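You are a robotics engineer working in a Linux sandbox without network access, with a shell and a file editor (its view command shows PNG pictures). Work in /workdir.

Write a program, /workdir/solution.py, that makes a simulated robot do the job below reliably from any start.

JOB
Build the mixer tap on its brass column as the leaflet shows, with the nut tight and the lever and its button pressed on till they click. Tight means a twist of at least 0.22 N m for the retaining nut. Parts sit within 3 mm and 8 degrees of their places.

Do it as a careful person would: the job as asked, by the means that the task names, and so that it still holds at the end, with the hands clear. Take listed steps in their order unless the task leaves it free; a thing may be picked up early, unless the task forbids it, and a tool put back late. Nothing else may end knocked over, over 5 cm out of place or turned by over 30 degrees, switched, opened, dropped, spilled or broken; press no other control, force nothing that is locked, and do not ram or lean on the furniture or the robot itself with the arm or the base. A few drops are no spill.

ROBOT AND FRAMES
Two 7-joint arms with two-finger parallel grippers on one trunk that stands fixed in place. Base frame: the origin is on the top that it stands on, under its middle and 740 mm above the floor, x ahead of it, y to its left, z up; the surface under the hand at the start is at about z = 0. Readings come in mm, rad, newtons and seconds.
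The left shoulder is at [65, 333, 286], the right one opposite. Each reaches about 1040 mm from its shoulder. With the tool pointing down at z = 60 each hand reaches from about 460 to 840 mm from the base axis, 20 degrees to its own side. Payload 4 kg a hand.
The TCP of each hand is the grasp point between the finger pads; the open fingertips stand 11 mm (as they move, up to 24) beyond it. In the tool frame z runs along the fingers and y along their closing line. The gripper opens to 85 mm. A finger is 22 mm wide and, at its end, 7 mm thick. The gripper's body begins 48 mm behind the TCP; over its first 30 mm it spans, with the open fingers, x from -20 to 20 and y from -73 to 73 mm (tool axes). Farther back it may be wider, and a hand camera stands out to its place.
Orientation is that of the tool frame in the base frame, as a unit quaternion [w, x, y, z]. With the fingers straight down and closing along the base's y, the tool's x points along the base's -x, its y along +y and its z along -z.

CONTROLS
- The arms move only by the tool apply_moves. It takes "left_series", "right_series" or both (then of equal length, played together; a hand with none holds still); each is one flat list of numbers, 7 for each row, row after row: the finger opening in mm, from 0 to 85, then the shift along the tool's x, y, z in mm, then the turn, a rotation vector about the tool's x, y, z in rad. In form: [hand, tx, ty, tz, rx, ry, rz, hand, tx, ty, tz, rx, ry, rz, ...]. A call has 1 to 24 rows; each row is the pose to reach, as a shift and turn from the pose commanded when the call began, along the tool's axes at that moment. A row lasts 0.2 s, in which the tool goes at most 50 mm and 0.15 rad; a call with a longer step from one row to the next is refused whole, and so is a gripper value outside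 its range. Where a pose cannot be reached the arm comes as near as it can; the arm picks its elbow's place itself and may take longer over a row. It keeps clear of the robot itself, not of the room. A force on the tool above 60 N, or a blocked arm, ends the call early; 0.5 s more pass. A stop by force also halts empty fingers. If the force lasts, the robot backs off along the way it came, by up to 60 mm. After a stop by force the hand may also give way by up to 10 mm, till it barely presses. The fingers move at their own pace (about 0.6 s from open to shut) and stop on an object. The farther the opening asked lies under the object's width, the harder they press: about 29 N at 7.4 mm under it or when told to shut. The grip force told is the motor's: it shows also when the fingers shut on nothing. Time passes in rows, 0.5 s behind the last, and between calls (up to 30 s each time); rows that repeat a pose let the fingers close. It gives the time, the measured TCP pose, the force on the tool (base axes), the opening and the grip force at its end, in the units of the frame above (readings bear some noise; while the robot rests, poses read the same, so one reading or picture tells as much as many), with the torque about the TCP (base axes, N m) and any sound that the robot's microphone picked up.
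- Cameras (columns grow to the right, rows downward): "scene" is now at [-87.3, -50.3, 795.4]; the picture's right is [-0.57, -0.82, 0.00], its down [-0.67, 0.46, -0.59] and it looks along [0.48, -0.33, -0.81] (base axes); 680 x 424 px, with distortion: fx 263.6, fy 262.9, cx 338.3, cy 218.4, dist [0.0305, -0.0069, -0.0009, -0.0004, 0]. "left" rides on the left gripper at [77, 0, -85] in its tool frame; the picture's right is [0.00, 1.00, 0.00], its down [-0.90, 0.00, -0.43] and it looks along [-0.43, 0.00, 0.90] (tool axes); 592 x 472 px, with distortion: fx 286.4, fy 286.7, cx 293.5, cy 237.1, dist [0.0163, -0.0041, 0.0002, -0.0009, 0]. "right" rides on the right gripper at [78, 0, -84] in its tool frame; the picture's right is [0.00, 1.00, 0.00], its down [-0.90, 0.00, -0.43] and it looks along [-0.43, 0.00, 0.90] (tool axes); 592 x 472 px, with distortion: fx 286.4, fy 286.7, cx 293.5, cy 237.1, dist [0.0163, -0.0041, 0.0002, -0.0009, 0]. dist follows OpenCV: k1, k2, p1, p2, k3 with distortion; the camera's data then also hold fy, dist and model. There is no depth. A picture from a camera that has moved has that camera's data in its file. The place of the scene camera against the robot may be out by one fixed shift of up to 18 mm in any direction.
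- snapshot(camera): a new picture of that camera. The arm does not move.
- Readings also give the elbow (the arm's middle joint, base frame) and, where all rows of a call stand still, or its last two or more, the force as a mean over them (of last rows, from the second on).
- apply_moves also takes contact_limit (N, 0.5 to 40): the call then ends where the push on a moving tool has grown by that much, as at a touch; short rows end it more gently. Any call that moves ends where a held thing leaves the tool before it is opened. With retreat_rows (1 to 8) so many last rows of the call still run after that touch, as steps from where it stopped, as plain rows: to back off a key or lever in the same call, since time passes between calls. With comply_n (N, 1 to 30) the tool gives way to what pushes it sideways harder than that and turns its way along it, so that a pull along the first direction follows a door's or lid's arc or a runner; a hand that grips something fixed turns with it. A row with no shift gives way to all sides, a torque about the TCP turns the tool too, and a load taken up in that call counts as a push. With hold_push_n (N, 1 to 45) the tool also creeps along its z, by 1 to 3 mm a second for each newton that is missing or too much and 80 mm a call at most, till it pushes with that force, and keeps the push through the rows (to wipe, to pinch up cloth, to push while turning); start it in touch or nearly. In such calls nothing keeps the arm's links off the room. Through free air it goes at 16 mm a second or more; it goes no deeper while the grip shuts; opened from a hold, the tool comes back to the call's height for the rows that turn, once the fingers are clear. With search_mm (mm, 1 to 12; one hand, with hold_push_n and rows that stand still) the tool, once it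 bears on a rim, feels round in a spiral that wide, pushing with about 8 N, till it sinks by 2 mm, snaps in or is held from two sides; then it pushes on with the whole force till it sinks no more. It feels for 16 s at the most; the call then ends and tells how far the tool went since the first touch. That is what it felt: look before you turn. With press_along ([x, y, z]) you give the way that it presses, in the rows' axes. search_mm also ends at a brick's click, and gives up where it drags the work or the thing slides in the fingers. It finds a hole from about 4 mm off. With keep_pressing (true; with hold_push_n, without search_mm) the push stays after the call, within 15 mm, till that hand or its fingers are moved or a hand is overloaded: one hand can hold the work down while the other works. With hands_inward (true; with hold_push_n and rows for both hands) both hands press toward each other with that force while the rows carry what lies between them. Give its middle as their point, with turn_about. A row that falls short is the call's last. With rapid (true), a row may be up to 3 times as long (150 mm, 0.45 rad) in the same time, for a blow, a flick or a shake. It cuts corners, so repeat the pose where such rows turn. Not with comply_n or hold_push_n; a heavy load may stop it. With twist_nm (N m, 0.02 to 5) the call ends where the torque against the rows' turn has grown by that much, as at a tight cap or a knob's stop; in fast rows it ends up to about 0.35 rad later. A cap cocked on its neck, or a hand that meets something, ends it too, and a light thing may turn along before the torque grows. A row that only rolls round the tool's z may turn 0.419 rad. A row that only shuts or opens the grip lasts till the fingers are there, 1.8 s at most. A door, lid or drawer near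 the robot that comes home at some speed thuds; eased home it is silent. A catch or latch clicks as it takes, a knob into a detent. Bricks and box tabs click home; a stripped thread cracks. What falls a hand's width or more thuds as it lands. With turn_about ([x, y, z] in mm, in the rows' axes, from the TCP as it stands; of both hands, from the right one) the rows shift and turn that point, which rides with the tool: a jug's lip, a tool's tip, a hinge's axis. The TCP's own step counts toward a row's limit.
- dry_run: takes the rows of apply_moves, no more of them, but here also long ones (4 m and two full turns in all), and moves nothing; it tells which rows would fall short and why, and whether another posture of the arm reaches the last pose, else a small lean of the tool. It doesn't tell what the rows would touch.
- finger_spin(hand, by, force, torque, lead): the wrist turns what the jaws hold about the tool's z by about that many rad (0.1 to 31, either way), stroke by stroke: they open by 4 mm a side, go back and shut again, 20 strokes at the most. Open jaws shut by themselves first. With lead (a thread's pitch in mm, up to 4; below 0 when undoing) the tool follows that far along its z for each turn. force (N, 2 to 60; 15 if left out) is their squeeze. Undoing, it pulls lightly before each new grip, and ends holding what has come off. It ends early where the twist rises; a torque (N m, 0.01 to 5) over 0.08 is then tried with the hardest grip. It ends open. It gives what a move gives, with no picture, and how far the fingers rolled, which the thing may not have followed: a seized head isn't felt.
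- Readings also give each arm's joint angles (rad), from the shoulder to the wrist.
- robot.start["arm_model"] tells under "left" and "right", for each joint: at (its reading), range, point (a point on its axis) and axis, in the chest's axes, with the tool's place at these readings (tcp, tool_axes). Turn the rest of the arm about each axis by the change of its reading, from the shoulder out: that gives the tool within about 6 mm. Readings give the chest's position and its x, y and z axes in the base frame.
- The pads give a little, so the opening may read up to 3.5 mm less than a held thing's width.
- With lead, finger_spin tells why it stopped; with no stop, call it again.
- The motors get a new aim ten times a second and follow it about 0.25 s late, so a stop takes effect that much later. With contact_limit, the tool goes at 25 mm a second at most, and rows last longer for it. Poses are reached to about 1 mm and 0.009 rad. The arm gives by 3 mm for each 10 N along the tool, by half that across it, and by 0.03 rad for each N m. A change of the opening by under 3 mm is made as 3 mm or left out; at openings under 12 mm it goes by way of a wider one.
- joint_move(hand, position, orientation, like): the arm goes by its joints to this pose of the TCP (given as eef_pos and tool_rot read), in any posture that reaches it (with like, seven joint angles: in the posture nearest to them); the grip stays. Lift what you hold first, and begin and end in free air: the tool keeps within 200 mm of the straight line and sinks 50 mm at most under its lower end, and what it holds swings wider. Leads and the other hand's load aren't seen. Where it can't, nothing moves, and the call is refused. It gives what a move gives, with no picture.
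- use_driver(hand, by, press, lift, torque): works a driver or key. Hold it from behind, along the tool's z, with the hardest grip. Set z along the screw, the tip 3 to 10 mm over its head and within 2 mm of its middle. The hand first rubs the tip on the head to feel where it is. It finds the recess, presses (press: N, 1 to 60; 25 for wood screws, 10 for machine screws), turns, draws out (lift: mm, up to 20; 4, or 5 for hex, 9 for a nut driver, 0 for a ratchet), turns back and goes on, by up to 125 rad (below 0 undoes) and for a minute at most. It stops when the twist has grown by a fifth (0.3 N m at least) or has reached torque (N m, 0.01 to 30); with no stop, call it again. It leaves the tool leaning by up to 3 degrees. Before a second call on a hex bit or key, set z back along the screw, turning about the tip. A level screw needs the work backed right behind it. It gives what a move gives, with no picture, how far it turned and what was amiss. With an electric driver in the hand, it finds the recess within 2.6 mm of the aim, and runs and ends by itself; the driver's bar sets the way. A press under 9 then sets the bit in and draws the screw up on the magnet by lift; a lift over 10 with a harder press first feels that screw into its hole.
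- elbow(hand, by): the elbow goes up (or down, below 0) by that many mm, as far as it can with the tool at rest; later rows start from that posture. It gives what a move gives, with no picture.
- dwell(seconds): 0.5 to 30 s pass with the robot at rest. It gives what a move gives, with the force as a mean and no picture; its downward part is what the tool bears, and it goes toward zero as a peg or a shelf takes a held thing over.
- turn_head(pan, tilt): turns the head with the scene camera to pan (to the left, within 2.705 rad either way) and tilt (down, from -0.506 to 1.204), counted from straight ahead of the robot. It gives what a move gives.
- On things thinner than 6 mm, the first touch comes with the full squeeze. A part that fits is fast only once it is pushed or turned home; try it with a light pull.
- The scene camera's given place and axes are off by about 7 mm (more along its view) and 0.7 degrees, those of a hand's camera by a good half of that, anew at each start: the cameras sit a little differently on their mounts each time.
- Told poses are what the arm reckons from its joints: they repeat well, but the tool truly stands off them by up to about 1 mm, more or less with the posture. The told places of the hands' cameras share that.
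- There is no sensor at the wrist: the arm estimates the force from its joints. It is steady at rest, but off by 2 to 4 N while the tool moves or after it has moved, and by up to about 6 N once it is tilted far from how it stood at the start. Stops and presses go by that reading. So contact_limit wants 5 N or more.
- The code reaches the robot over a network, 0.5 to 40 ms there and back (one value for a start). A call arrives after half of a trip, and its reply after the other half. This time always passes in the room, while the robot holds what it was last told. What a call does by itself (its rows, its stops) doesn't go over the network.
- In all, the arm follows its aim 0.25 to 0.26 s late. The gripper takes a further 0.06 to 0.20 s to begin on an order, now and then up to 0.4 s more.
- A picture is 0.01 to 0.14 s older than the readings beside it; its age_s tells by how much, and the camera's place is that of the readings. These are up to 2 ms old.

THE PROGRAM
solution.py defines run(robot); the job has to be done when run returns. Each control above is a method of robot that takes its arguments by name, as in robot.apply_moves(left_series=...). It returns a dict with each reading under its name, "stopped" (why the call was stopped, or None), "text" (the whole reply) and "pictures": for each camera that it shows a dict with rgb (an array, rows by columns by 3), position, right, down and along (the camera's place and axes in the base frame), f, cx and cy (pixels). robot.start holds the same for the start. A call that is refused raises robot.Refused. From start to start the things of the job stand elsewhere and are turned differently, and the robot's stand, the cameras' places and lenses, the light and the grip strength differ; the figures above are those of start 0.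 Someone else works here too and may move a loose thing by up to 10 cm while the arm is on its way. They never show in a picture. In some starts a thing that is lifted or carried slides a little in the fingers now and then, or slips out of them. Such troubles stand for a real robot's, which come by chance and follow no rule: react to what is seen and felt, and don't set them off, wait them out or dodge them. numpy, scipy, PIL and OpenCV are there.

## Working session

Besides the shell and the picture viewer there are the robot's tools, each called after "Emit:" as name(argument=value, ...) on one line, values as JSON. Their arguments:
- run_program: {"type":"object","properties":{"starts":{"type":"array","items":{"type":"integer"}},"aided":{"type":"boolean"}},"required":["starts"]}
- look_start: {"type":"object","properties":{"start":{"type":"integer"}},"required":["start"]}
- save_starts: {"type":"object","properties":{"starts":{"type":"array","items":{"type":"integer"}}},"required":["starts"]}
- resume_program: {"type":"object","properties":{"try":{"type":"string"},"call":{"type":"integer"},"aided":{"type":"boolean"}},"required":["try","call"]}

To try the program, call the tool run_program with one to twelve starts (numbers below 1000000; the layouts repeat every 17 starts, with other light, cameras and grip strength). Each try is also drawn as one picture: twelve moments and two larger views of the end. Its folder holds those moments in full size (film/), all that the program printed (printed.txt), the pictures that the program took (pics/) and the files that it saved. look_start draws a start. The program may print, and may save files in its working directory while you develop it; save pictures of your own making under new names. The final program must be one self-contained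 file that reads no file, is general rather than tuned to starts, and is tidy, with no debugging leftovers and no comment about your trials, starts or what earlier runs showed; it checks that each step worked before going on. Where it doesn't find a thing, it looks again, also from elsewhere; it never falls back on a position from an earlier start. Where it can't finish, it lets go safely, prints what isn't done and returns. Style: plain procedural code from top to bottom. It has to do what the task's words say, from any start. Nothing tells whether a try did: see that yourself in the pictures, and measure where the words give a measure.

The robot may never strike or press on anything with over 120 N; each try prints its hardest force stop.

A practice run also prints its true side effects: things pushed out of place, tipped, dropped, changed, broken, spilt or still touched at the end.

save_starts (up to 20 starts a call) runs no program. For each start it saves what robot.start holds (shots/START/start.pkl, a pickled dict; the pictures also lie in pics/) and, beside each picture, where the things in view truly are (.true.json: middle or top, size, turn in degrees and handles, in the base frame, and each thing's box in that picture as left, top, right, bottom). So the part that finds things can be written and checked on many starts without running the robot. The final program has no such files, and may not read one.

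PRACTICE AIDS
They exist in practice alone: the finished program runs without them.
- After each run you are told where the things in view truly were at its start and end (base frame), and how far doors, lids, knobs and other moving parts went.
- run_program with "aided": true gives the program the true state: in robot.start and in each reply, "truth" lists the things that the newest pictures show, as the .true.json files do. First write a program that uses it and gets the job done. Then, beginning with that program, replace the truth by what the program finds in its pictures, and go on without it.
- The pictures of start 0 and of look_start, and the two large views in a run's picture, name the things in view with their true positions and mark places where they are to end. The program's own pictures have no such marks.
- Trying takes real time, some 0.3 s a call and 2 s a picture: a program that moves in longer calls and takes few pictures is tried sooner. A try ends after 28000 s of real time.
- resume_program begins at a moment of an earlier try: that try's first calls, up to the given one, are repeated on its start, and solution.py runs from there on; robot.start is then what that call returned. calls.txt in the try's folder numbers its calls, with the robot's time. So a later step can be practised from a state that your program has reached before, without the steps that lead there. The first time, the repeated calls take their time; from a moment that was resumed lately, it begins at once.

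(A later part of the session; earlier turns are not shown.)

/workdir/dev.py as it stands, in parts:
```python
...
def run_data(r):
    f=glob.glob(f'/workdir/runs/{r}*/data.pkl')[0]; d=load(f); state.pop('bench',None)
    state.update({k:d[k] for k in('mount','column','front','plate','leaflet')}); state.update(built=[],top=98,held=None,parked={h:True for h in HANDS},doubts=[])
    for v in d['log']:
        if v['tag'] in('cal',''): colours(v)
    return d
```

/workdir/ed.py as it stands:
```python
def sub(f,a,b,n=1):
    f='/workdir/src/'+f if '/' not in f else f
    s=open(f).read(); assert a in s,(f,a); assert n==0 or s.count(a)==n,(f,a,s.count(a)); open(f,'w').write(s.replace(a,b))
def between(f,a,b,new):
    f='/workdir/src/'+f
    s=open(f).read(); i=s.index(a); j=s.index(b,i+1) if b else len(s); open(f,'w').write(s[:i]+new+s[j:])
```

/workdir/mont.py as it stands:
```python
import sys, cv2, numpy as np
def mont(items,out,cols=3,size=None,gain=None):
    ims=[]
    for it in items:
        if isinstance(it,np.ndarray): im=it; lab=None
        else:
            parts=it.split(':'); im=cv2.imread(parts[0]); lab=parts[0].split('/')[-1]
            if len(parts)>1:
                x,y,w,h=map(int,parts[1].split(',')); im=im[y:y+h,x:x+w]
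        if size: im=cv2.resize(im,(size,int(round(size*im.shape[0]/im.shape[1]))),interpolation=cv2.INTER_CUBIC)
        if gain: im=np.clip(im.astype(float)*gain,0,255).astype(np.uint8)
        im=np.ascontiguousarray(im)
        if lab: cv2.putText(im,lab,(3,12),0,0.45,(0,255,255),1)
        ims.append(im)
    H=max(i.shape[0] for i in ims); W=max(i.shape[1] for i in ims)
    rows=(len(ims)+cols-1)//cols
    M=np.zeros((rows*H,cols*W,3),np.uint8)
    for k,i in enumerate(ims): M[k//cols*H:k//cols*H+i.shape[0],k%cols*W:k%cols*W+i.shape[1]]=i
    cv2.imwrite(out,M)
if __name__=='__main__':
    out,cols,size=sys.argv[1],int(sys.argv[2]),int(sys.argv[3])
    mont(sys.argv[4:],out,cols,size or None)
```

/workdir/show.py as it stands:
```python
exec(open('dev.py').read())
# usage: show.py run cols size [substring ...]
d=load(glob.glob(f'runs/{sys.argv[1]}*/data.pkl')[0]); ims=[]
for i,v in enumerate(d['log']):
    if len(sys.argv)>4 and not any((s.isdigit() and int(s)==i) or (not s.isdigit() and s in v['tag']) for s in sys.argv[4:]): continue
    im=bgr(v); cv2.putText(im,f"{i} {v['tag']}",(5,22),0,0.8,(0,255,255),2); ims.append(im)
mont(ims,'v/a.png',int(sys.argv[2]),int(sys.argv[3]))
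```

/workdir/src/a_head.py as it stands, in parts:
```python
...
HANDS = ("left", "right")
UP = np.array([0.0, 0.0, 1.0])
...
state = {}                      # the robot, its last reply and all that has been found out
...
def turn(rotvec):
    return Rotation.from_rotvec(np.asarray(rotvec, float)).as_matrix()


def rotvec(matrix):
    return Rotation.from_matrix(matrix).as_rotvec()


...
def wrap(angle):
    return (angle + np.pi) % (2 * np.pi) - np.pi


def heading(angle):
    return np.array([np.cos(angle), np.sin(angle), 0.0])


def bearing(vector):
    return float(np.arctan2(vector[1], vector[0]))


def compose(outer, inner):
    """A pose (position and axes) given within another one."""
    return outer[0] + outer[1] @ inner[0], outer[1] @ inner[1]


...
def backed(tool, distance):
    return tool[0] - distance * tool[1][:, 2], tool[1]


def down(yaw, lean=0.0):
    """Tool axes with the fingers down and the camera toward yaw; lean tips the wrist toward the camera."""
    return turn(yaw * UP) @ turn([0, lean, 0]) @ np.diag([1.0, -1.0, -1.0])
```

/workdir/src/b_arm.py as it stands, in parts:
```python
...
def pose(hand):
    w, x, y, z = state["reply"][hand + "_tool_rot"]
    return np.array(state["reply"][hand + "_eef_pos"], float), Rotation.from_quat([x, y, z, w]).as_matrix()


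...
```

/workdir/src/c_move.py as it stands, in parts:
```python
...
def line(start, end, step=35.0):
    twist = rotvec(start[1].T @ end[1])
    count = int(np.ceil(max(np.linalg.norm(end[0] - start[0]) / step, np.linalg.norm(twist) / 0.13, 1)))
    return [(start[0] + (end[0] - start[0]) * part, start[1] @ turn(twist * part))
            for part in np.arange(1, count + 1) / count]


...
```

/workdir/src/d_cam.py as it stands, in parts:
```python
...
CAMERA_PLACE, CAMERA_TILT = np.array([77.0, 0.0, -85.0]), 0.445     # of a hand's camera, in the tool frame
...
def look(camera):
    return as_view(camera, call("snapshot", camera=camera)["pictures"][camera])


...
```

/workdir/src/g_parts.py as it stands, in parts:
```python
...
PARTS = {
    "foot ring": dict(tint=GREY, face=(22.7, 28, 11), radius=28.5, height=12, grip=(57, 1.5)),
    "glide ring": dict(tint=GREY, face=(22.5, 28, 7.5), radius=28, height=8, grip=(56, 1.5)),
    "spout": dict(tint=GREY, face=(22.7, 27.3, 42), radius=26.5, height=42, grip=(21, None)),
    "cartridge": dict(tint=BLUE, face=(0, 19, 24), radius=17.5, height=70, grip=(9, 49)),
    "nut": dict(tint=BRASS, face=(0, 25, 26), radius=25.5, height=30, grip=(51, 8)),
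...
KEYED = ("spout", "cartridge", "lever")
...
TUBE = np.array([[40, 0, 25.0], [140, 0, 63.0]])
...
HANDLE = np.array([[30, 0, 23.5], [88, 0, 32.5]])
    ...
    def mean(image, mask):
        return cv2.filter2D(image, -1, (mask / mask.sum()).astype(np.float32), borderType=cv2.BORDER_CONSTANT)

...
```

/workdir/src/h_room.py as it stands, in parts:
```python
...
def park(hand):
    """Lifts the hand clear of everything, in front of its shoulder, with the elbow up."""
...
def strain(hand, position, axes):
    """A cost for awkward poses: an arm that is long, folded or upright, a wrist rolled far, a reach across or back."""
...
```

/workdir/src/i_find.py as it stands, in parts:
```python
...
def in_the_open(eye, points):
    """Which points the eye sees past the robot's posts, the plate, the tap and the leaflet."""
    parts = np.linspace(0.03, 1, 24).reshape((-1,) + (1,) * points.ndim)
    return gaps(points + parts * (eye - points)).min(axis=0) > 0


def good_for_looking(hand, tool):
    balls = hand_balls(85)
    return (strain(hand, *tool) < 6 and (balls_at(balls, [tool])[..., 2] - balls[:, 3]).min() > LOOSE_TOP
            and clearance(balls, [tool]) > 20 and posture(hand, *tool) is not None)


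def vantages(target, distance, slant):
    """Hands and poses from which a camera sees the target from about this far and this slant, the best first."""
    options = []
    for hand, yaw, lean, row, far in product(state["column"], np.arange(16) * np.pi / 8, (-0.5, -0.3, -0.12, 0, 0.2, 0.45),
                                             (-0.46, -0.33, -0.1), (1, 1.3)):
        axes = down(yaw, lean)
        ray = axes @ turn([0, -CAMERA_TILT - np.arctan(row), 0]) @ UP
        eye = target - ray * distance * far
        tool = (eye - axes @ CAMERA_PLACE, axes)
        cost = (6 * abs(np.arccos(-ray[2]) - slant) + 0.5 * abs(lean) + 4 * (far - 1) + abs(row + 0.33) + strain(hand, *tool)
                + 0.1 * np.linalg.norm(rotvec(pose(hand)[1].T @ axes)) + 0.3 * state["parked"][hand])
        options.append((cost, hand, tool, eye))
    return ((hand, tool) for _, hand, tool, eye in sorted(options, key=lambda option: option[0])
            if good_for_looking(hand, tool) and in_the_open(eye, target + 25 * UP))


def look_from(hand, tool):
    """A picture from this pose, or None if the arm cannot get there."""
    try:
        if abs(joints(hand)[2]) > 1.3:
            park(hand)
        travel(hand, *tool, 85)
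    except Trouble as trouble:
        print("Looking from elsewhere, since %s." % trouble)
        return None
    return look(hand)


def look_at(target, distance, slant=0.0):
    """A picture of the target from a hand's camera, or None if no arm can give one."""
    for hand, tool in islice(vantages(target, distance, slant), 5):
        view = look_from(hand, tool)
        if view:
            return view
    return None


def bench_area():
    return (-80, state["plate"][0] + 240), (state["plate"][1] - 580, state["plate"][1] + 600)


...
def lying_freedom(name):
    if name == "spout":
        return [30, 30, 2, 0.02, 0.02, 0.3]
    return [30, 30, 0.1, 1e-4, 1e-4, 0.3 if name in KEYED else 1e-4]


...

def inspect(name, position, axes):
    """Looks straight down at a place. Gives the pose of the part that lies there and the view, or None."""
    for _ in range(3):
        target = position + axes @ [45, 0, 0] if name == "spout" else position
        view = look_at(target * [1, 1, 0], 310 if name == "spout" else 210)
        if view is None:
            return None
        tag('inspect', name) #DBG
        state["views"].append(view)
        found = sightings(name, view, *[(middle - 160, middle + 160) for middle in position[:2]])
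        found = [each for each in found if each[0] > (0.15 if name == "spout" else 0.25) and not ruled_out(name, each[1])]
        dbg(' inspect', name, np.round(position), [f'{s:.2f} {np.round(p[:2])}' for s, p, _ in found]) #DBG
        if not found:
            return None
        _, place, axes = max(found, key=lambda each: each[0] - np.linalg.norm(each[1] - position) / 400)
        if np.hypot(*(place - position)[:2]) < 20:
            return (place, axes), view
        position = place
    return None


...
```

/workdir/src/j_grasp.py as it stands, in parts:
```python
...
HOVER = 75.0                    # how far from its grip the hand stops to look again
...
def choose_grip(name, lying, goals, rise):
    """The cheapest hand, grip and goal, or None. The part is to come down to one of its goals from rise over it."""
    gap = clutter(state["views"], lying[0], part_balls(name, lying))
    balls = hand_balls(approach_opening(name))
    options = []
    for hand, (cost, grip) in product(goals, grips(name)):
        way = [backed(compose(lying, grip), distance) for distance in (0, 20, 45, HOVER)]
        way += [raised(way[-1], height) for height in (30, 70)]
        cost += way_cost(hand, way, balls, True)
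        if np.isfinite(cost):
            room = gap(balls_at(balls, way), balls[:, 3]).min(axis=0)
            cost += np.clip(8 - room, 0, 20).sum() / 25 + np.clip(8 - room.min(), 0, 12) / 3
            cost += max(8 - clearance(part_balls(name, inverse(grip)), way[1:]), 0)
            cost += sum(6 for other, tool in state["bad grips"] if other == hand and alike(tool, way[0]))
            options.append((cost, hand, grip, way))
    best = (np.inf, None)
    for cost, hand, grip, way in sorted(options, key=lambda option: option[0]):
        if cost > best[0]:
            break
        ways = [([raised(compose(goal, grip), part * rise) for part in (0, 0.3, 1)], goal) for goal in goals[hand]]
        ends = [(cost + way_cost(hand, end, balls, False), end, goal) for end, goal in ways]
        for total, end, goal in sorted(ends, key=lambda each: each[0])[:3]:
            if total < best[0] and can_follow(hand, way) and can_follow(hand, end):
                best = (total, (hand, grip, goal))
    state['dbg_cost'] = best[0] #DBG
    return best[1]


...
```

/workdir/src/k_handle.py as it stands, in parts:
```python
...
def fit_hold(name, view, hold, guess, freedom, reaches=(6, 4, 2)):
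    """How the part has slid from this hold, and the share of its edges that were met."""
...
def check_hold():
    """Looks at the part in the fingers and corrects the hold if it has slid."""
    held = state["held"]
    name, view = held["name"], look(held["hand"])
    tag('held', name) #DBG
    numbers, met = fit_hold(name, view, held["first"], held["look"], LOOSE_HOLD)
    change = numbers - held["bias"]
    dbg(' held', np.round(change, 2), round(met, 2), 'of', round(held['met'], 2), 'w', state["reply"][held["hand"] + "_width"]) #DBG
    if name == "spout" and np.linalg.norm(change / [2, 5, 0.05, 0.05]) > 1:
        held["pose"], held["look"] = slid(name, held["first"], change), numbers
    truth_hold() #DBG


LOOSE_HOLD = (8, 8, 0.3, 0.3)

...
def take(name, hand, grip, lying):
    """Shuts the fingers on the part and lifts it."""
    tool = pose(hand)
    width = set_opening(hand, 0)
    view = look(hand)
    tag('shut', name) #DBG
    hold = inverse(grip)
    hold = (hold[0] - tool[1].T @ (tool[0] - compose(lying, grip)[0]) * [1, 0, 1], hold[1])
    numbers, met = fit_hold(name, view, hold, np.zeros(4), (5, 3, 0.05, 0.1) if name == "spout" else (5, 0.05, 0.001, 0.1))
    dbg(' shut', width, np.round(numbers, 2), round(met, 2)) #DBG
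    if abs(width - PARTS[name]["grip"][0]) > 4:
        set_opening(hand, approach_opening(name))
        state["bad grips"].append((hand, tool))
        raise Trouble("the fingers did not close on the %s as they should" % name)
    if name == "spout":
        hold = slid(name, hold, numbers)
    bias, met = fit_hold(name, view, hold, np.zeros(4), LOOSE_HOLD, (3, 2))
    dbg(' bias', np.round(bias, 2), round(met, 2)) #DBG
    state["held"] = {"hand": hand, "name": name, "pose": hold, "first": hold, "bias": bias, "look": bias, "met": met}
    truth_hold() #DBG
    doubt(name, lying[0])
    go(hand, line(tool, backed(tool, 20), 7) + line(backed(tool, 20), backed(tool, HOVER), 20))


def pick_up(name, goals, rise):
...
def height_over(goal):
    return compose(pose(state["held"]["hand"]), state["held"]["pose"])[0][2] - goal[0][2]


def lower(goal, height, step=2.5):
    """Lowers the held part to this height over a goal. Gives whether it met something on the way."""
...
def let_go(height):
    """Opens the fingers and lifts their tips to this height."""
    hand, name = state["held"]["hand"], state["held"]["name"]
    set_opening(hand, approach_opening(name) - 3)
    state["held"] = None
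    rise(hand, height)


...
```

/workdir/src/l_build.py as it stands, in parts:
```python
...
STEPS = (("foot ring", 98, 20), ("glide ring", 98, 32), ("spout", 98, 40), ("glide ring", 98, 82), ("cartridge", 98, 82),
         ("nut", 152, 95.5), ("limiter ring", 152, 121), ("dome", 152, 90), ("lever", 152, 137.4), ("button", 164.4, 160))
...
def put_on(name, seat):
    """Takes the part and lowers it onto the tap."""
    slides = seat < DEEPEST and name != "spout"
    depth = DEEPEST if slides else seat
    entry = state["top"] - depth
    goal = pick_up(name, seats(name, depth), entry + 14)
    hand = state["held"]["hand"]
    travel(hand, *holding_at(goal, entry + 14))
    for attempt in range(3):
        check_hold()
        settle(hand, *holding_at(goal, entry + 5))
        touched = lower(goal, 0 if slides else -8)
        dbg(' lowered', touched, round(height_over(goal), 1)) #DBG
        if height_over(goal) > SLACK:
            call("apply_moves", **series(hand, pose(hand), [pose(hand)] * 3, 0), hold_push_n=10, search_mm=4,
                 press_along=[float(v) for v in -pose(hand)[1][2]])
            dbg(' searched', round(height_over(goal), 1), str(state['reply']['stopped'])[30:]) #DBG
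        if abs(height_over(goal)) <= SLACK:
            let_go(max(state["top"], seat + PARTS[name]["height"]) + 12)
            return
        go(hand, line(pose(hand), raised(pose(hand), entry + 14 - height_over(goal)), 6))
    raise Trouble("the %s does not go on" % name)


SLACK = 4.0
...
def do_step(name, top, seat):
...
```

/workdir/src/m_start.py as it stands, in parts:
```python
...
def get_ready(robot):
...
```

```bash
cd /workdir && grep -v '^$' runs/024_start12/printed.txt | head -80; echo ------; grep -v '^$' runs/024_start5/printed.txt | head -120
```

```text
plate 2.96 [390. -30.  20.]
untwist right [-0.7  0.1 -0.8  1.7  0.1  1.4 -0.1]
cal left 7 [384.5 -35.8   0. ] 0.96 [-2.  -2.6 -6.1]
untwist left [ 0.9  0.   0.9  1.7 -0.   1.4  0.1]
cal right 7 [385.4 -37.3   0. ] 0.96 [ 2.6 -1.3 -5. ]
== foot ring call 106 t 151.6 q3 1.585
 inspect foot ring [ 173. -172.    0.] ['0.58 [ 175. -173.]']
 plan left True 2.2 tilt 0.0 [ 0.  0. 21.]
 hover [ 0.3 -1.2  0. ] 0.71
 footness 8.63 0.078 0.119
Trying again, since that ring is not the foot ring.
 inspect foot ring [218. 411.   0.] ['0.54 [215. 409.]']
 plan left True 3.8 tilt 0.3 [ 1.  0. 23.]
 hover [3.7 0.2 0. ] 0.59
 footness 5.65 0.05 0.098
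Trying again, since that ring is not the foot ring.
 inspect foot ring [258. 256.   0.] ['0.35 [256. 257.]']
 plan left True 2.7 tilt 0.2 [ 1.  0. 23.]
 hover [-0.2  0.2  0. ] 0.91
 footness 11.52 -0.026 0.519
  T lying [0.3 0.2 0.1] tilt 0 0 
 shut 57.5 [-0.48  0.   -0.   -0.  ] 0.4
 bias [ 3.12 -3.   -0.05  0.  ] 0.5
  T hold [ 0.3 -1.   0.2] tilt 0 0 
 held [-2.2   1.64  0.02 -0.  ] 0.55 of 0.5 w 57.5
  T hold [-0.3 -0.1  0.2] tilt 0 0 
 lowered False -0.8
== glide ring call 145 t 213.3 q3 0.73
 inspect glide ring [ 174. -173.    0.] ['0.85 [ 175. -173.]']
 plan left True 2.1 tilt 0.0 [ 0.  0. 21.]
 hover [ 0.3 -0.1  0. ] 0.9
 footness 8.1 0.077 0.172
  T lying [-1.2 -0.6  0.1] tilt 0 0 
 shut 56.0 [-0.67  0.   -0.   -0.  ] 0.63
 bias [-0.29 -0.59 -0.03  0.  ] 0.74
  T hold [-0.3 -0.6  0.2] tilt 0 0 
 held [-0.17  0.26  0.   -0.  ] 0.55 of 0.74 w 56.0
  T hold [-0.6 -0.8  0.3] tilt 0 0 
 lowered False -0.2
== spout call 168 t 243.5 q3 0.136
 inspect spout [300.  80.  11.] ['0.66 [299.  82.]']
 plan right True 1.8 tilt 0.23 [59.  0. 43.]
 hover [ 1.1 -0.7 -1.8] 0.79
  T lying [ 0.6 -1.2 -0.7] tilt 12 13 yaw -1
 shut 21.1 [-0.19  0.32 -0.05 -0.02] 0.46
 bias [ 0.66  3.77 -0.07 -0.  ] 0.47
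  T hold [ 0.4 -1.4 -2.5] tilt 11 13 yaw -1
 held [-0.12  9.35 -0.15 -0.02] 0.52 of 0.47 w 21.1
  T hold [-6. -3. -3.] tilt 9 3 yaw -2
 lowered True 28.2
 searched 25.4 
 held [-1.03  8.49 -0.17 -0.03] 0.04 of 0.47 w 20.4
  T hold [  1.9  10.5 -61.2] tilt 2 59 yaw 8
 lowered True 26.9
 searched 26.7 
 held [-2.4   8.68 -0.15 -0.03] 0.02 of 0.47 w 20.4
  T hold [  3.8   9.6 -58. ] tilt 1 59 yaw 8
 lowered True 26.8
 searched 27.4 
FAILED the spout does not go on
calls 206 pics 45 q3 0.278 t 354.5 real 546
.
------
plate 2.99 [ 385. -435.   20.]
cal right 7 [ 384.5 -436.     0. ] 0.93 [-1.   3.4 -0.5]
== foot ring call 71 t 94.7 q3 1.11
 inspect foot ring [ 274. -633.    0.] ['0.31 [ 276. -632.]']
 plan right True 0.0 tilt 0.0 [-0.  0. 21.]
 hover [ 1.  -0.9  0. ] 0.53
 footness 8.81 0.11 0.112
Trying again, since that ring is not the foot ring.
 inspect foot ring [ 370. -291.    0.] ['0.48 [ 370. -287.]']
 plan right True 0.3 tilt 0.0 [-0.  0. 21.]
 hover [ 0.6 -1.4  0. ] 0.48
 footness 8.61 0.176 0.083
Trying again, since that ring is not the foot ring.
 inspect foot ring [ 218. -335.   -0.] ['0.84 [ 218. -337.]']
 plan right True 4.8 tilt 0.5 [ 2.  3. 24.]
 hover [-0.4 -0.5  0. ] 0.79
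 footness 11.19 -0.028 0.281
  T lying [-0.2 -0.9  0.1] tilt 0 0 
 shut 56.9 [ 1.21  0.   -0.   -0.  ] 0.42
 bias [ 0.99 -0.23  0.    0.  ] 0.45
  T hold [-0.3 -0.  -0. ] tilt 0 0 
 held [ 4.1  -2.36 -0.   -0.  ] 0.51 of 0.45 w 56.9
  T hold [-0.8 -0.5  0.4] tilt 0 0 
 lowered False -0.1
== glide ring call 106 t 145.7 q3 0.892
 inspect glide ring [ 276. -632.    0.] ['0.50 [ 277. -632.]']
 plan right True 0.0 tilt 0.0 [-0.  0. 21.]
 hover [-0.5 -0.3  0. ] 1.0
 footness 8.6 0.121 0.119
  T lying [-1.3 -0.7  0. ] tilt 0 0 
 shut 56.9 [-0.35  0.   -0.   -0.  ] 0.26
 bias [-3.15  4.05  0.05  0.  ] 0.56
  T hold [-0.3 -0.7  0.1] tilt 0 0 
 held [ 1.25 -1.08 -0.    0.  ] 0.52 of 0.56 w 56.9
  T hold [-0.  -0.4  0.1] tilt 0 0 
 lowered False -0.2
== spout call 127 t 173.2 q3 0.623
 inspect spout [337.  33.   6.] ['0.62 [336.  33.]']
 plan right True 9.0 tilt 0.17 [54.  0. 42.]
 hover [1.  0.4 0.4] 0.71
  T lying [ 0.1 -0.6 -0.4] tilt 12 13 yaw -0
 shut 21.2 [-0.13 -0.54  0.02  0.04] 0.41
 bias [-0.01  0.    0.   -0.  ] 0.4
  T hold [-0.3  0.8  0.9] tilt 14 13 yaw 1
 held [ 1.08  0.02 -0.02 -0.03] 0.21 of 0.4 w 21.2
  T hold [-0.3 -0.4 -1.5] tilt 0 1 yaw -0
 lowered True 0.1
== glide ring call 150 t 220.0 q3 1.138
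 inspect glide ring [ 370. -288.    0.] ['0.89 [ 370. -287.]']
 plan right True 0.2 tilt 0.0 [-0.  0. 21.]
 hover [ 0.2 -0.   0. ] 1.0
 footness 8.73 0.16 0.057
  T lying [-0.9 -1.3  0. ] tilt 0 0 
 shut 56.3 [ 0.18  0.    0.   -0.  ] 0.33
 bias [-2.22  3.43  0.05  0.  ] 0.56
  T hold [-0.2  0.1  0.2] tilt 0 0 
 held [-0.11  0.78  0.02  0.  ] 0.45 of 0.56 w 56.3
  T hold [ 0.  -0.5  0. ] tilt 0 0 
 lowered True 0.8
== cartridge call 172 t 246.4 q3 0.883
 inspect cartridge [ 369. -652.   -0.] ['0.38 [ 369. -652.]']
 plan right True 0.6 tilt 0.0 [-0. -0. 73.]
 hover [ 0.  -0.7  0. ] 0.9
  T lying [-1.1 -0.8  0.1] tilt 0 0 yaw 1
 shut 9.2 [ 0.6 -0.  -0.   0. ] 0.68
 bias [-0.01  0.85 -0.01  0.  ] 0.7
  T hold [-0.8 -1.   0.1] tilt 0 0 yaw 1
 held [-3.54  2.45 -0.   -0.  ] 0.51 of 0.7 w 9.2
  T hold [-0.7  0.6  0.9] tilt 0 0 yaw 0
 lowered True 0.7
== nut call 193 t 277.5 q3 0.85
 inspect nut [ 326. -796.    0.] ['0.42 [ 326. -795.]']
 plan right True 2.6 tilt 0.0 [-0.  0. 28.]
 hover [ 0.4 -0.8  0. ] 0.81
  T lying [-0.9 -0.7  0. ] tilt 0 0 
 shut 51.7 [ 0.1 -0.   0.   0. ] 0.19
 bias [-5.1   4.82  0.07  0.  ] 0.36
  T hold [-0.6 -0.6 -0.1] tilt 0 0 
 held [ 1.68  0.05 -0.06 -0.  ] 0.25 of 0.36 w 51.7
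  T hold [ 0.3 -0.5  0.2] tilt 0 0 
 lowered True 0.6
 spin None 12.008 5 -2.8 
 spin the twist at the wrist rose to the torque asked for 6.912 5 -3.2 
 spin the twist at the wrist rose to the torque asked for 0.0 2 -3.7 
== limiter ring call 227 t 424.1 q3 0.904
 inspect limiter ring [ 142. -203.    0.] ['0.87 [ 142. -203.]']
 plan right True 3.5 tilt 0.4 [ 2.  3. 27.]
 hover [-0.5 -0.4  0. ] 0.93
  T lying [ 0.1 -0.4  0.1] tilt 0 0 
 shut 33.1 [ 0.6  0.  -0.  -0. ] 0.59
 bias [ 1.25 -0.4  -0.02 -0.  ] 0.69
  T hold [-0.4 -0.7  0.1] tilt 0 0 
 held [-2.08  2.99  0.1  -0.  ] 0.26 of 0.69 w 33.1
  T hold [-0.5 -0.1  0.7] tilt 0 1 
 lowered True 0.8
== dome call 252 t 466.3 q3 0.604
 inspect dome [ 266. -445.   -0.] []
 inspect dome [ 363. -267.   -0.] []
 inspect dome [ 288. -628.   -0.] []
 inspect dome [ 258. -637.   -0.] []
 inspect dome [ 272. -574.   -0.] []
 inspect dome [ 266. -445.   -0.] []
FAILED the dome was not found
calls 310 pics 69 q3 1.157 t 540.0 real 868
.
```

```bash
cd /workdir && python3 show.py 024_start12 3 560 spout && echo ok
```

```text
ok
```

View /workdir/v/a.png

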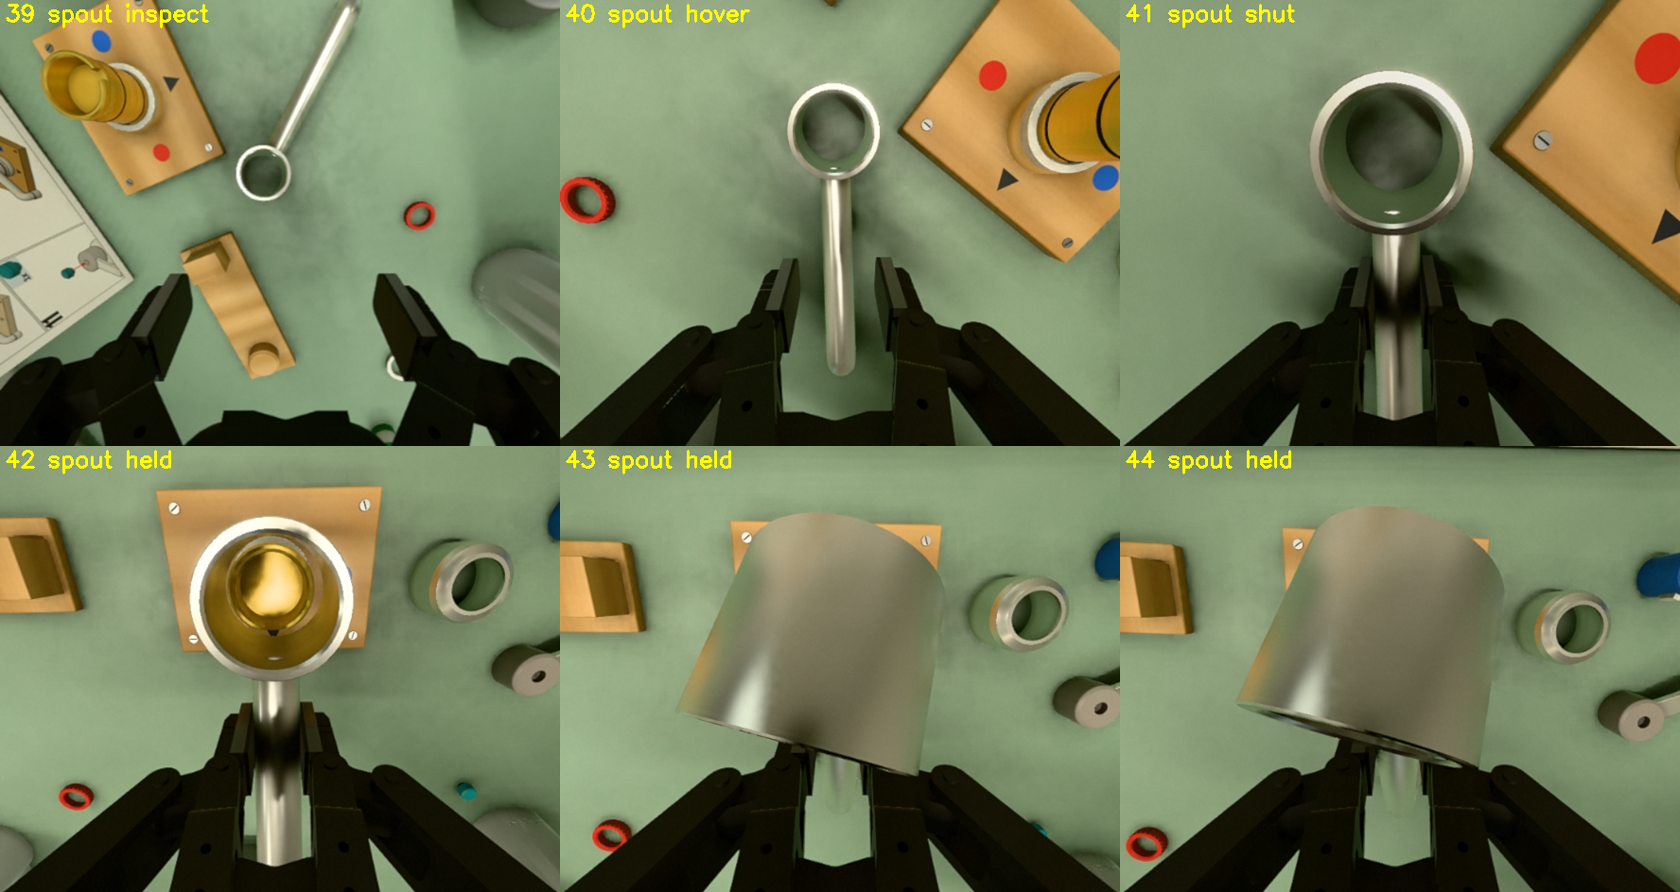

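```bash
cd /workdir && python3 - <<'E'
exec(open('dev.py').read())
d=run_data('024_start5')
v=[v for v in d['log'] if v['tag']=='nut held'][0]
for t in v['truth']: print(t)
E
cat runs/024_start5/calls.txt | sed -n 190,215p
```

```text
{'name': 'foot ring', 'centre': [385.0, -435.0, 26.0], 'size': [57.0, 57.0, 12.0], 'yaw': 16.0, 'tilt': 0, 'foot_top_z': [20.0, 32.0]}
{'name': 'glide ring', 'centre': [385.0, -435.0, 87.0], 'size': [56.0, 56.0, 8.0], 'yaw': -77.0, 'tilt': 2, 'foot_top_z': [82.0, 92.0]}
{'name': 'swivel spout', 'centre': [311.0, -436.0, 78.0], 'size': [53.0, 199.0, 79.0], 'yaw': -89.0, 'tilt': 2, 'foot_top_z': [35.0, 121.0]}
{'name': 'glide ring', 'centre': [385.0, -435.0, 36.0], 'size': [56.0, 56.0, 8.0], 'yaw': -87.0, 'tilt': 0, 'foot_top_z': [32.0, 40.0]}
{'name': 'mixer cartridge', 'centre': [383.0, -435.0, 117.0], 'size': [35.0, 39.0, 70.0], 'yaw': -90.0, 'tilt': 0, 'foot_top_z': [82.0, 152.0]}
{'name': 'limiter ring', 'centre': [142.0, -203.0, 5.0], 'size': [33.0, 33.0, 9.0], 'yaw': -24.0, 'tilt': 0, 'foot_top_z': [0.0, 9.0]}
{'name': 'cover dome', 'centre': [268.0, -444.0, 22.0], 'size': [58.0, 58.0, 43.0], 'yaw': -18.0, 'tilt': 0, 'foot_top_z': [0.0, 43.0]}
{'name': 'retaining nut', 'centre': [384.0, -435.0, 179.0], 'size': [51.0, 51.0, 30.0], 'yaw': -107.0, 'tilt': 0, 'foot_top_z': [164.0, 195.0]}
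{'name': 'tap lever', 'centre': [262.0, -543.0, 17.0], 'size': [42.0, 116.0, 34.0], 'yaw': -100.0, 'tilt': 0, 'foot_top_z': [0.0, 34.0]}
{'name': 'cover button', 'centre': [421.0, -548.0, 8.0], 'size': [18.0, 18.0, 15.0], 'yaw': -85.0, 'tilt': 0, 'foot_top_z': [0.0, 15.0]}
{'name': 'filter housing', 'centre': [395.0, 397.0, 93.0], 'size': [58.0, 58.0, 118.0], 'yaw': -90.0, 'tilt': 0, 'foot_top_z': [34.0, 152.0]}
{'name': 'leaflet', 'centre': [604.0, -389.0, 133.0], 'size': [420.0, 193.0, 265.0], 'yaw': -92.0, 'tilt': 0, 'foot_top_z': [0.0, 265.0]}
{'name': 'stained cartridge', 'centre': [395.0, 397.0, 82.0], 'size': [36.0, 36.0, 95.0], 'yaw': -10.0, 'tilt': 0, 'foot_top_z': [34.0, 129.0]}
{'name': 'filter housing', 'centre': [395.0, 492.0, 93.0], 'size': [58.0, 58.0, 118.0], 'yaw': -90.0, 'tilt': 0, 'foot_top_z': [34.0, 152.0]}
{'name': 'stained cartridge', 'centre': [395.0, 492.0, 82.0], 'size': [36.0, 36.0, 95.0], 'yaw': -10.0, 'tilt': 0, 'foot_top_z': [34.0, 129.0]}
{'name': 'filter cartridge', 'centre': [355.0, 205.0, 48.0], 'size': [36.0, 36.0, 95.0], 'yaw': 50.0, 'tilt': 0, 'foot_top_z': [0.0, 95.0]}
190 271.8 s apply_moves
191 274.7 s apply_moves
192 276.2 s apply_moves
193 277.5 s apply_moves
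194 279.9 s dry_run
195 283.5 s apply_moves
196 283.5 s snapshot
197 284.1 s dry_run
198 286.2 s apply_moves
199 286.2 s snapshot
200 290.4 s apply_moves
201 291.3 s apply_moves
202 292.2 s apply_moves
203 293.1 s apply_moves
204 294.4 s apply_moves
205 294.4 s snapshot
206 296.2 s apply_moves
207 296.3 s dry_run
208 299.8 s apply_moves
209 299.8 s snapshot
210 300.8 s apply_moves
211 301.7 s apply_moves
212 302.6 s apply_moves
213 307.1 s apply_moves
214 309.3 s apply_moves
215 310.6 s apply_moves
```

```bash
cd /workdir && cat > src/z_dev.py <<'E'


import pickle,time
LOG=[]; CALLS=[0]; TRACE=[]; OUT=open('log.txt','w'); SUM=[]
RENAME={'spout':'swivel spout','cartridge':'mixer cartridge','nut':'retaining nut','dome':'cover dome','lever':'tap lever','button':'cover button'}
def dbg(*a): OUT.write(' '.join(map(str,a))+'\n'); OUT.flush()
_print=print
def print(*a): dbg(*a); SUM.append(' '.join(map(str,a))[:70])
def note(v): v['tag']=''; v['truth']=state['reply'].get('truth'); v['call']=CALLS[0]; LOG.append(v)
def tag(*a):
    LOG[-1]['tag']=' '.join(a[::-1])
    if state['held']: LOG[-1]['held']=dict(state['held'])
def true_held():
    h=state['held']; ts=[t for t in state['reply'].get('truth') or [] if t['name']==RENAME.get(h['name'],h['name'])]
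    if not ts: return None
    tool=pose(h['hand']); t=min(ts,key=lambda t:np.linalg.norm(t['centre']-tool[0]))
    return tool[1].T@(t['centre']-tool[0]),t
def trace(name,r):
    CALLS[0]+=1
    if r.get('stopped') and name!='finger_spin' and 'changed by as much' not in r['stopped']: dbg('  STOP',CALLS[0],name,r['stopped'][:120])
    if r.get('heard'): dbg('  HEARD',CALLS[0],r['heard'])
    if 't' not in r: return
    h=state.get('held')
    TRACE.append(dict(call=CALLS[0],name=name,t=r['t'],stopped=r.get('stopped'),heard=r.get('heard'),held=h and (h['hand'],h['name']),truth=h and r.get('truth'),
        **{k:(pose(k),r[k+'_width'],r[k+'_contact_force'],r[k+'_torque'],r[k+'_grip_force']) for k in HANDS}))
    for k in HANDS: state['q3']=max(state.get('q3',0),abs(r[k+'_joint angles'][2]))
    x=h and true_held()
    if x:
        if 'c0' not in h: h['c0']=h['c1']=x[0]
        if np.linalg.norm(x[0]-h['c1'])>1.8:
            dbg('  SLID',CALLS[0],name,np.round(x[0]-h['c0'],1),'tilt',x[1]['tilt'],'z',x[1]['foot_top_z'],'w',r[h['hand']+'_width']); h['c1']=x[0]
def true_pose(t):
    n=t['name']; c=np.array(t['centre'],float); A=turn(np.radians(t['yaw']-90)*UP)
    if n=='swivel spout': A=A@turn([0,np.radians(t['tilt']),0]); return c-A@[73,0,39.5],A
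    c[2]=t['foot_top_z'][0]
    if n=='tap lever': c=c-37*A[:,0]
    if n=='mixer cartridge': c=c-2*A[:,0]
    return c,A
def truth_lying(name,ly,label='lying'):
    ts=[t for t in state['reply'].get('truth') or [] if t['name']==RENAME.get(name,name)]
    if not ts: return
    t=min(ts,key=lambda t:np.linalg.norm(true_pose(t)[0]-ly[0])); p,A=true_pose(t)
    dbg('  T',label,np.round(ly[0]-p,1),'tilt',round(float(np.degrees(np.arccos(min(1,ly[1][2,2]))))),t['tilt'],('yaw %.0f'%np.degrees(wrap(bearing(ly[1][:,0])-bearing(A[:,0]))) if name in KEYED else ''))
def truth_hold(): h=state['held']; truth_lying(h['name'],compose(pose(h['hand']),h['pose']),'hold')
def truth_fix():
    h=state['held']; x=true_held()
    if x and 'c0' in h and np.linalg.norm(x[0]-h['c0'])>1.8: h['pose']=(h['first'][0]+x[0]-h['c0'],h['first'][1]); dbg('  FIXED by truth',np.round(x[0]-h['c0'],1))
def save():
    log=[{k:(cv2.imencode('.png',x)[1] if k=='rgb' else x) for k,x in v.items() if k in('camera','rgb','told','lens','dist','tool','width','tag','truth','call','held')} for v in LOG]
    pickle.dump(dict(log=log,trace=TRACE,**{k:state.get(k) for k in('mount','column','front','model','chest','plate','leaflet')}),open('data.pkl','wb'))
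def run(robot):
    np.set_printoptions(precision=2,suppress=True); t0=time.time()
    try:
        get_ready(robot)
        for step in STEPS:
            dbg('==',step[0],'call',CALLS[0],'t',state['reply']['t'],'q3',state['q3']); state['q3']=0
            do_step(*step)
        dbg('DONE')
    except Trouble as e:
        dbg('FAILED',e)
    except Exception:
        import traceback; dbg('CRASH',traceback.format_exc()[-900:])
    finally:
        save()
    try:
        if not state['held']:
            for hand in HANDS: park(hand)
    except Trouble as e: dbg('FAILED park',e)
    dbg('calls',CALLS[0],'pics',len(LOG),'q3',state['q3'],'t',state['reply']['t'],'real',round(time.time()-t0))
E
python3 - <<'E'
exec(open('/workdir/ed.py').read())
between('k_handle.py','    numbers, met = fit_hold(name, view, held["first"], held["look"], LOOSE_HOLD)','LOOSE_HOLD = (8','''    truth_fix() #DBG
    truth_hold() #DBG


''')
between('k_handle.py','    numbers, met = fit_hold(name, view, hold, np.zeros(4), (5, 3, 0.05, 0.1)','    if abs(width - PARTS','''    dbg(' shut', width) #DBG
''')
between('k_handle.py','    if name == "spout":\n        hold = slid','    truth_hold() #DBG\n    doubt','''    state["held"] = {"hand": hand, "name": name, "pose": hold, "first": hold}
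    tag('shut', name) #DBG
''')
sub('k_handle.py','''line(backed(tool, 20), backed(tool, HOVER), 20))
''','''line(backed(tool, 20), backed(tool, HOVER), 20))
    look(hand); tag('lifted', name) #DBG
''')
between('i_find.py','def vantages','def look_from','''def vantages(points, distance):
    """Hands and poses from which a camera looks down on these points from about this far, the best first."""
    options = []
    for hand, yaw, lean, row, far in product(state["column"], np.arange(16) * np.pi / 8, (-0.5, -0.3, -0.12, 0, 0.2, 0.45),
                                             (-0.46, -0.33, -0.1), (1, 1.3)):
        axes = down(yaw, lean)
        ray = axes @ turn([0, -CAMERA_TILT - np.arctan(row), 0]) @ UP
        eye = points.mean(axis=0) * [1, 1, 0] - ray * distance * far
        tool = (eye - axes @ CAMERA_PLACE, axes)
        cost = (6 * np.arccos(-ray[2]) + 0.5 * abs(lean) + 4 * (far - 1) + abs(row + 0.33) + strain(hand, *tool)
                + 0.1 * np.linalg.norm(rotvec(pose(hand)[1].T @ axes)) + 0.3 * state["parked"][hand])
        if cost < 14:
            options.append((cost + 25 * (1 - in_the_open(eye, points).mean()), hand, tool))
    return ((hand, tool) for _, hand, tool in sorted(options, key=lambda option: option[0]) if good_for_looking(hand, tool))


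''')
between('i_find.py','def look_at','def bench_area','''def look_at(points, distance):
    """A picture of these points from a hand's camera, or None if no arm can give one."""
    for hand, tool in islice(vantages(points, distance), 5):
        view = look_from(hand, tool)
        if view:
            return view
    return None


''')
sub('i_find.py','''        target = position + axes @ [45, 0, 0] if name == "spout" else position
        view = look_at(target * [1, 1, 0], 310 if name == "spout" else 210)
''','''        view = look_at(landmarks(name, (position, axes)), 310 if name == "spout" else 210)
''')
sub('i_find.py','def inspect(','''def landmarks(name, frame):
    """Points of a part in this pose that a camera has to see to measure it."""
    _, outer, height = PARTS[name]["face"]
    points = [(outer + 5) * heading(angle) + height * UP for angle in np.arange(12) * np.pi / 6] + [height * UP]
    if name in ("spout", "lever"):
        points += list(np.linspace(*(TUBE if name == "spout" else HANDLE), 8))
    return frame[0] + np.array(points) @ frame[1].T


def inspect(''')
sub('j_grasp.py','''            cost += sum(6 for other''','''            cost += 5 * (1 - in_the_open(way[3][0] + way[3][1] @ CAMERA_PLACE, landmarks(name, lying)).mean())
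            cost += sum(6 for other''')
sub('l_build.py','''        touched = lower(goal, 0 if slides else -8)
''','''        look(hand); tag('over', name) #DBG
        touched = lower(goal, 0 if slides else -8)
        look(hand); tag('down', name) #DBG
''')
sub('l_build.py','''        if height_over(goal) > SLACK:
''','''        if height_over(goal) > SLACK and name not in ("spout", "cartridge"):
''')
sub('l_build.py','''            let_go(max(state["top"], seat + PARTS[name]["height"]) + 12)
''','''            let_go(max(state["top"], seat + PARTS[name]["height"]) + 12)
            look(hand); tag('left', name) #DBG
''')
sub('l_build.py','for attempt in range(3):','for attempt in range(2):')
E
grep -n "look_at\|vantages" src/[a-s]_*.py; ./mk.sh z_dev; cat t_plan.py | head -40
```

```text
src/i_find.py:17:def vantages(points, distance):
src/i_find.py:45:def look_at(points, distance):
src/i_find.py:47:    for hand, tool in islice(vantages(points, distance), 5):
src/i_find.py:232:        view = look_at(landmarks(name, (position, axes)), 310 if name == "spout" else 210)
exec(open('dev.py').read())
ST=(("foot ring",0,98,52),("glide ring",0,98,52),("swivel spout",0,98,40),("glide ring",1,98,82),("mixer cartridge",0,98,82),("retaining nut",0,152,95.5),("limiter ring",0,152,121),("cover dome",0,152,90),("tap lever",0,152,137.4),("cover button",0,165,160))
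for i in map(int,sys.argv[1:]) if sys.argv[1:] else range(17):
    d=layout(i); t0=time.time()
    state['column']={h:c for h,c in state['column'].items() if np.hypot(*(c-shoulder(h))[:2])<620}
    state['views']=[v for v in d['log'] if v['camera'] in CAL[i]]; state['leaflet']=find_leaflet([v for v in state['views'] if v['tag'] in('cal','survey')]); state['bad grips']=[]
    out=f"{i} "
    for name,k,entry,seat in ST:
        n=NAMES[name]; ly=true_pose(d['truth'][name][k]); state['top']=entry
        if i==0 and n=='spout':
            v=[v for v in d['log'] if v['tag']==name][2]; ly=sightings(n,v,*bench_area())[0][1:]
        r=choose_grip(n,ly,seats(n,seat),entry-seat+14); state['built'].append(n)
        if r is None: out+=n+' NONE | '; continue
        if state['dbg_cost']>5 or n=='spout':
            tool=compose(ly,r[1]); B=hand_balls(approach_opening(n)); way=[backed(tool,x) for x in (0,20,45,75)]
            state['built'].pop(); g=clutter(state['views'],ly[0],part_balls(n,ly))(balls_at(B,way),B[:,3]).min()
            out+=f"{n[:4]} {r[0][0]} {state['dbg_cost']:.1f} tilt{np.arccos(min(1,-tool[1][2,2])):.1f} st{strain(r[0],*tool):.1f} room{clearance(B,way):.0f} gap{g:.0f} "+(f"x{r[1][0][0]:.0f} cam{r[1][1][0,0]:.0f}" if n=='spout' else '')+' | '; state['built'].append(n)
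    print(out,f"{time.time()-t0:.0f}s",flush=True)
```

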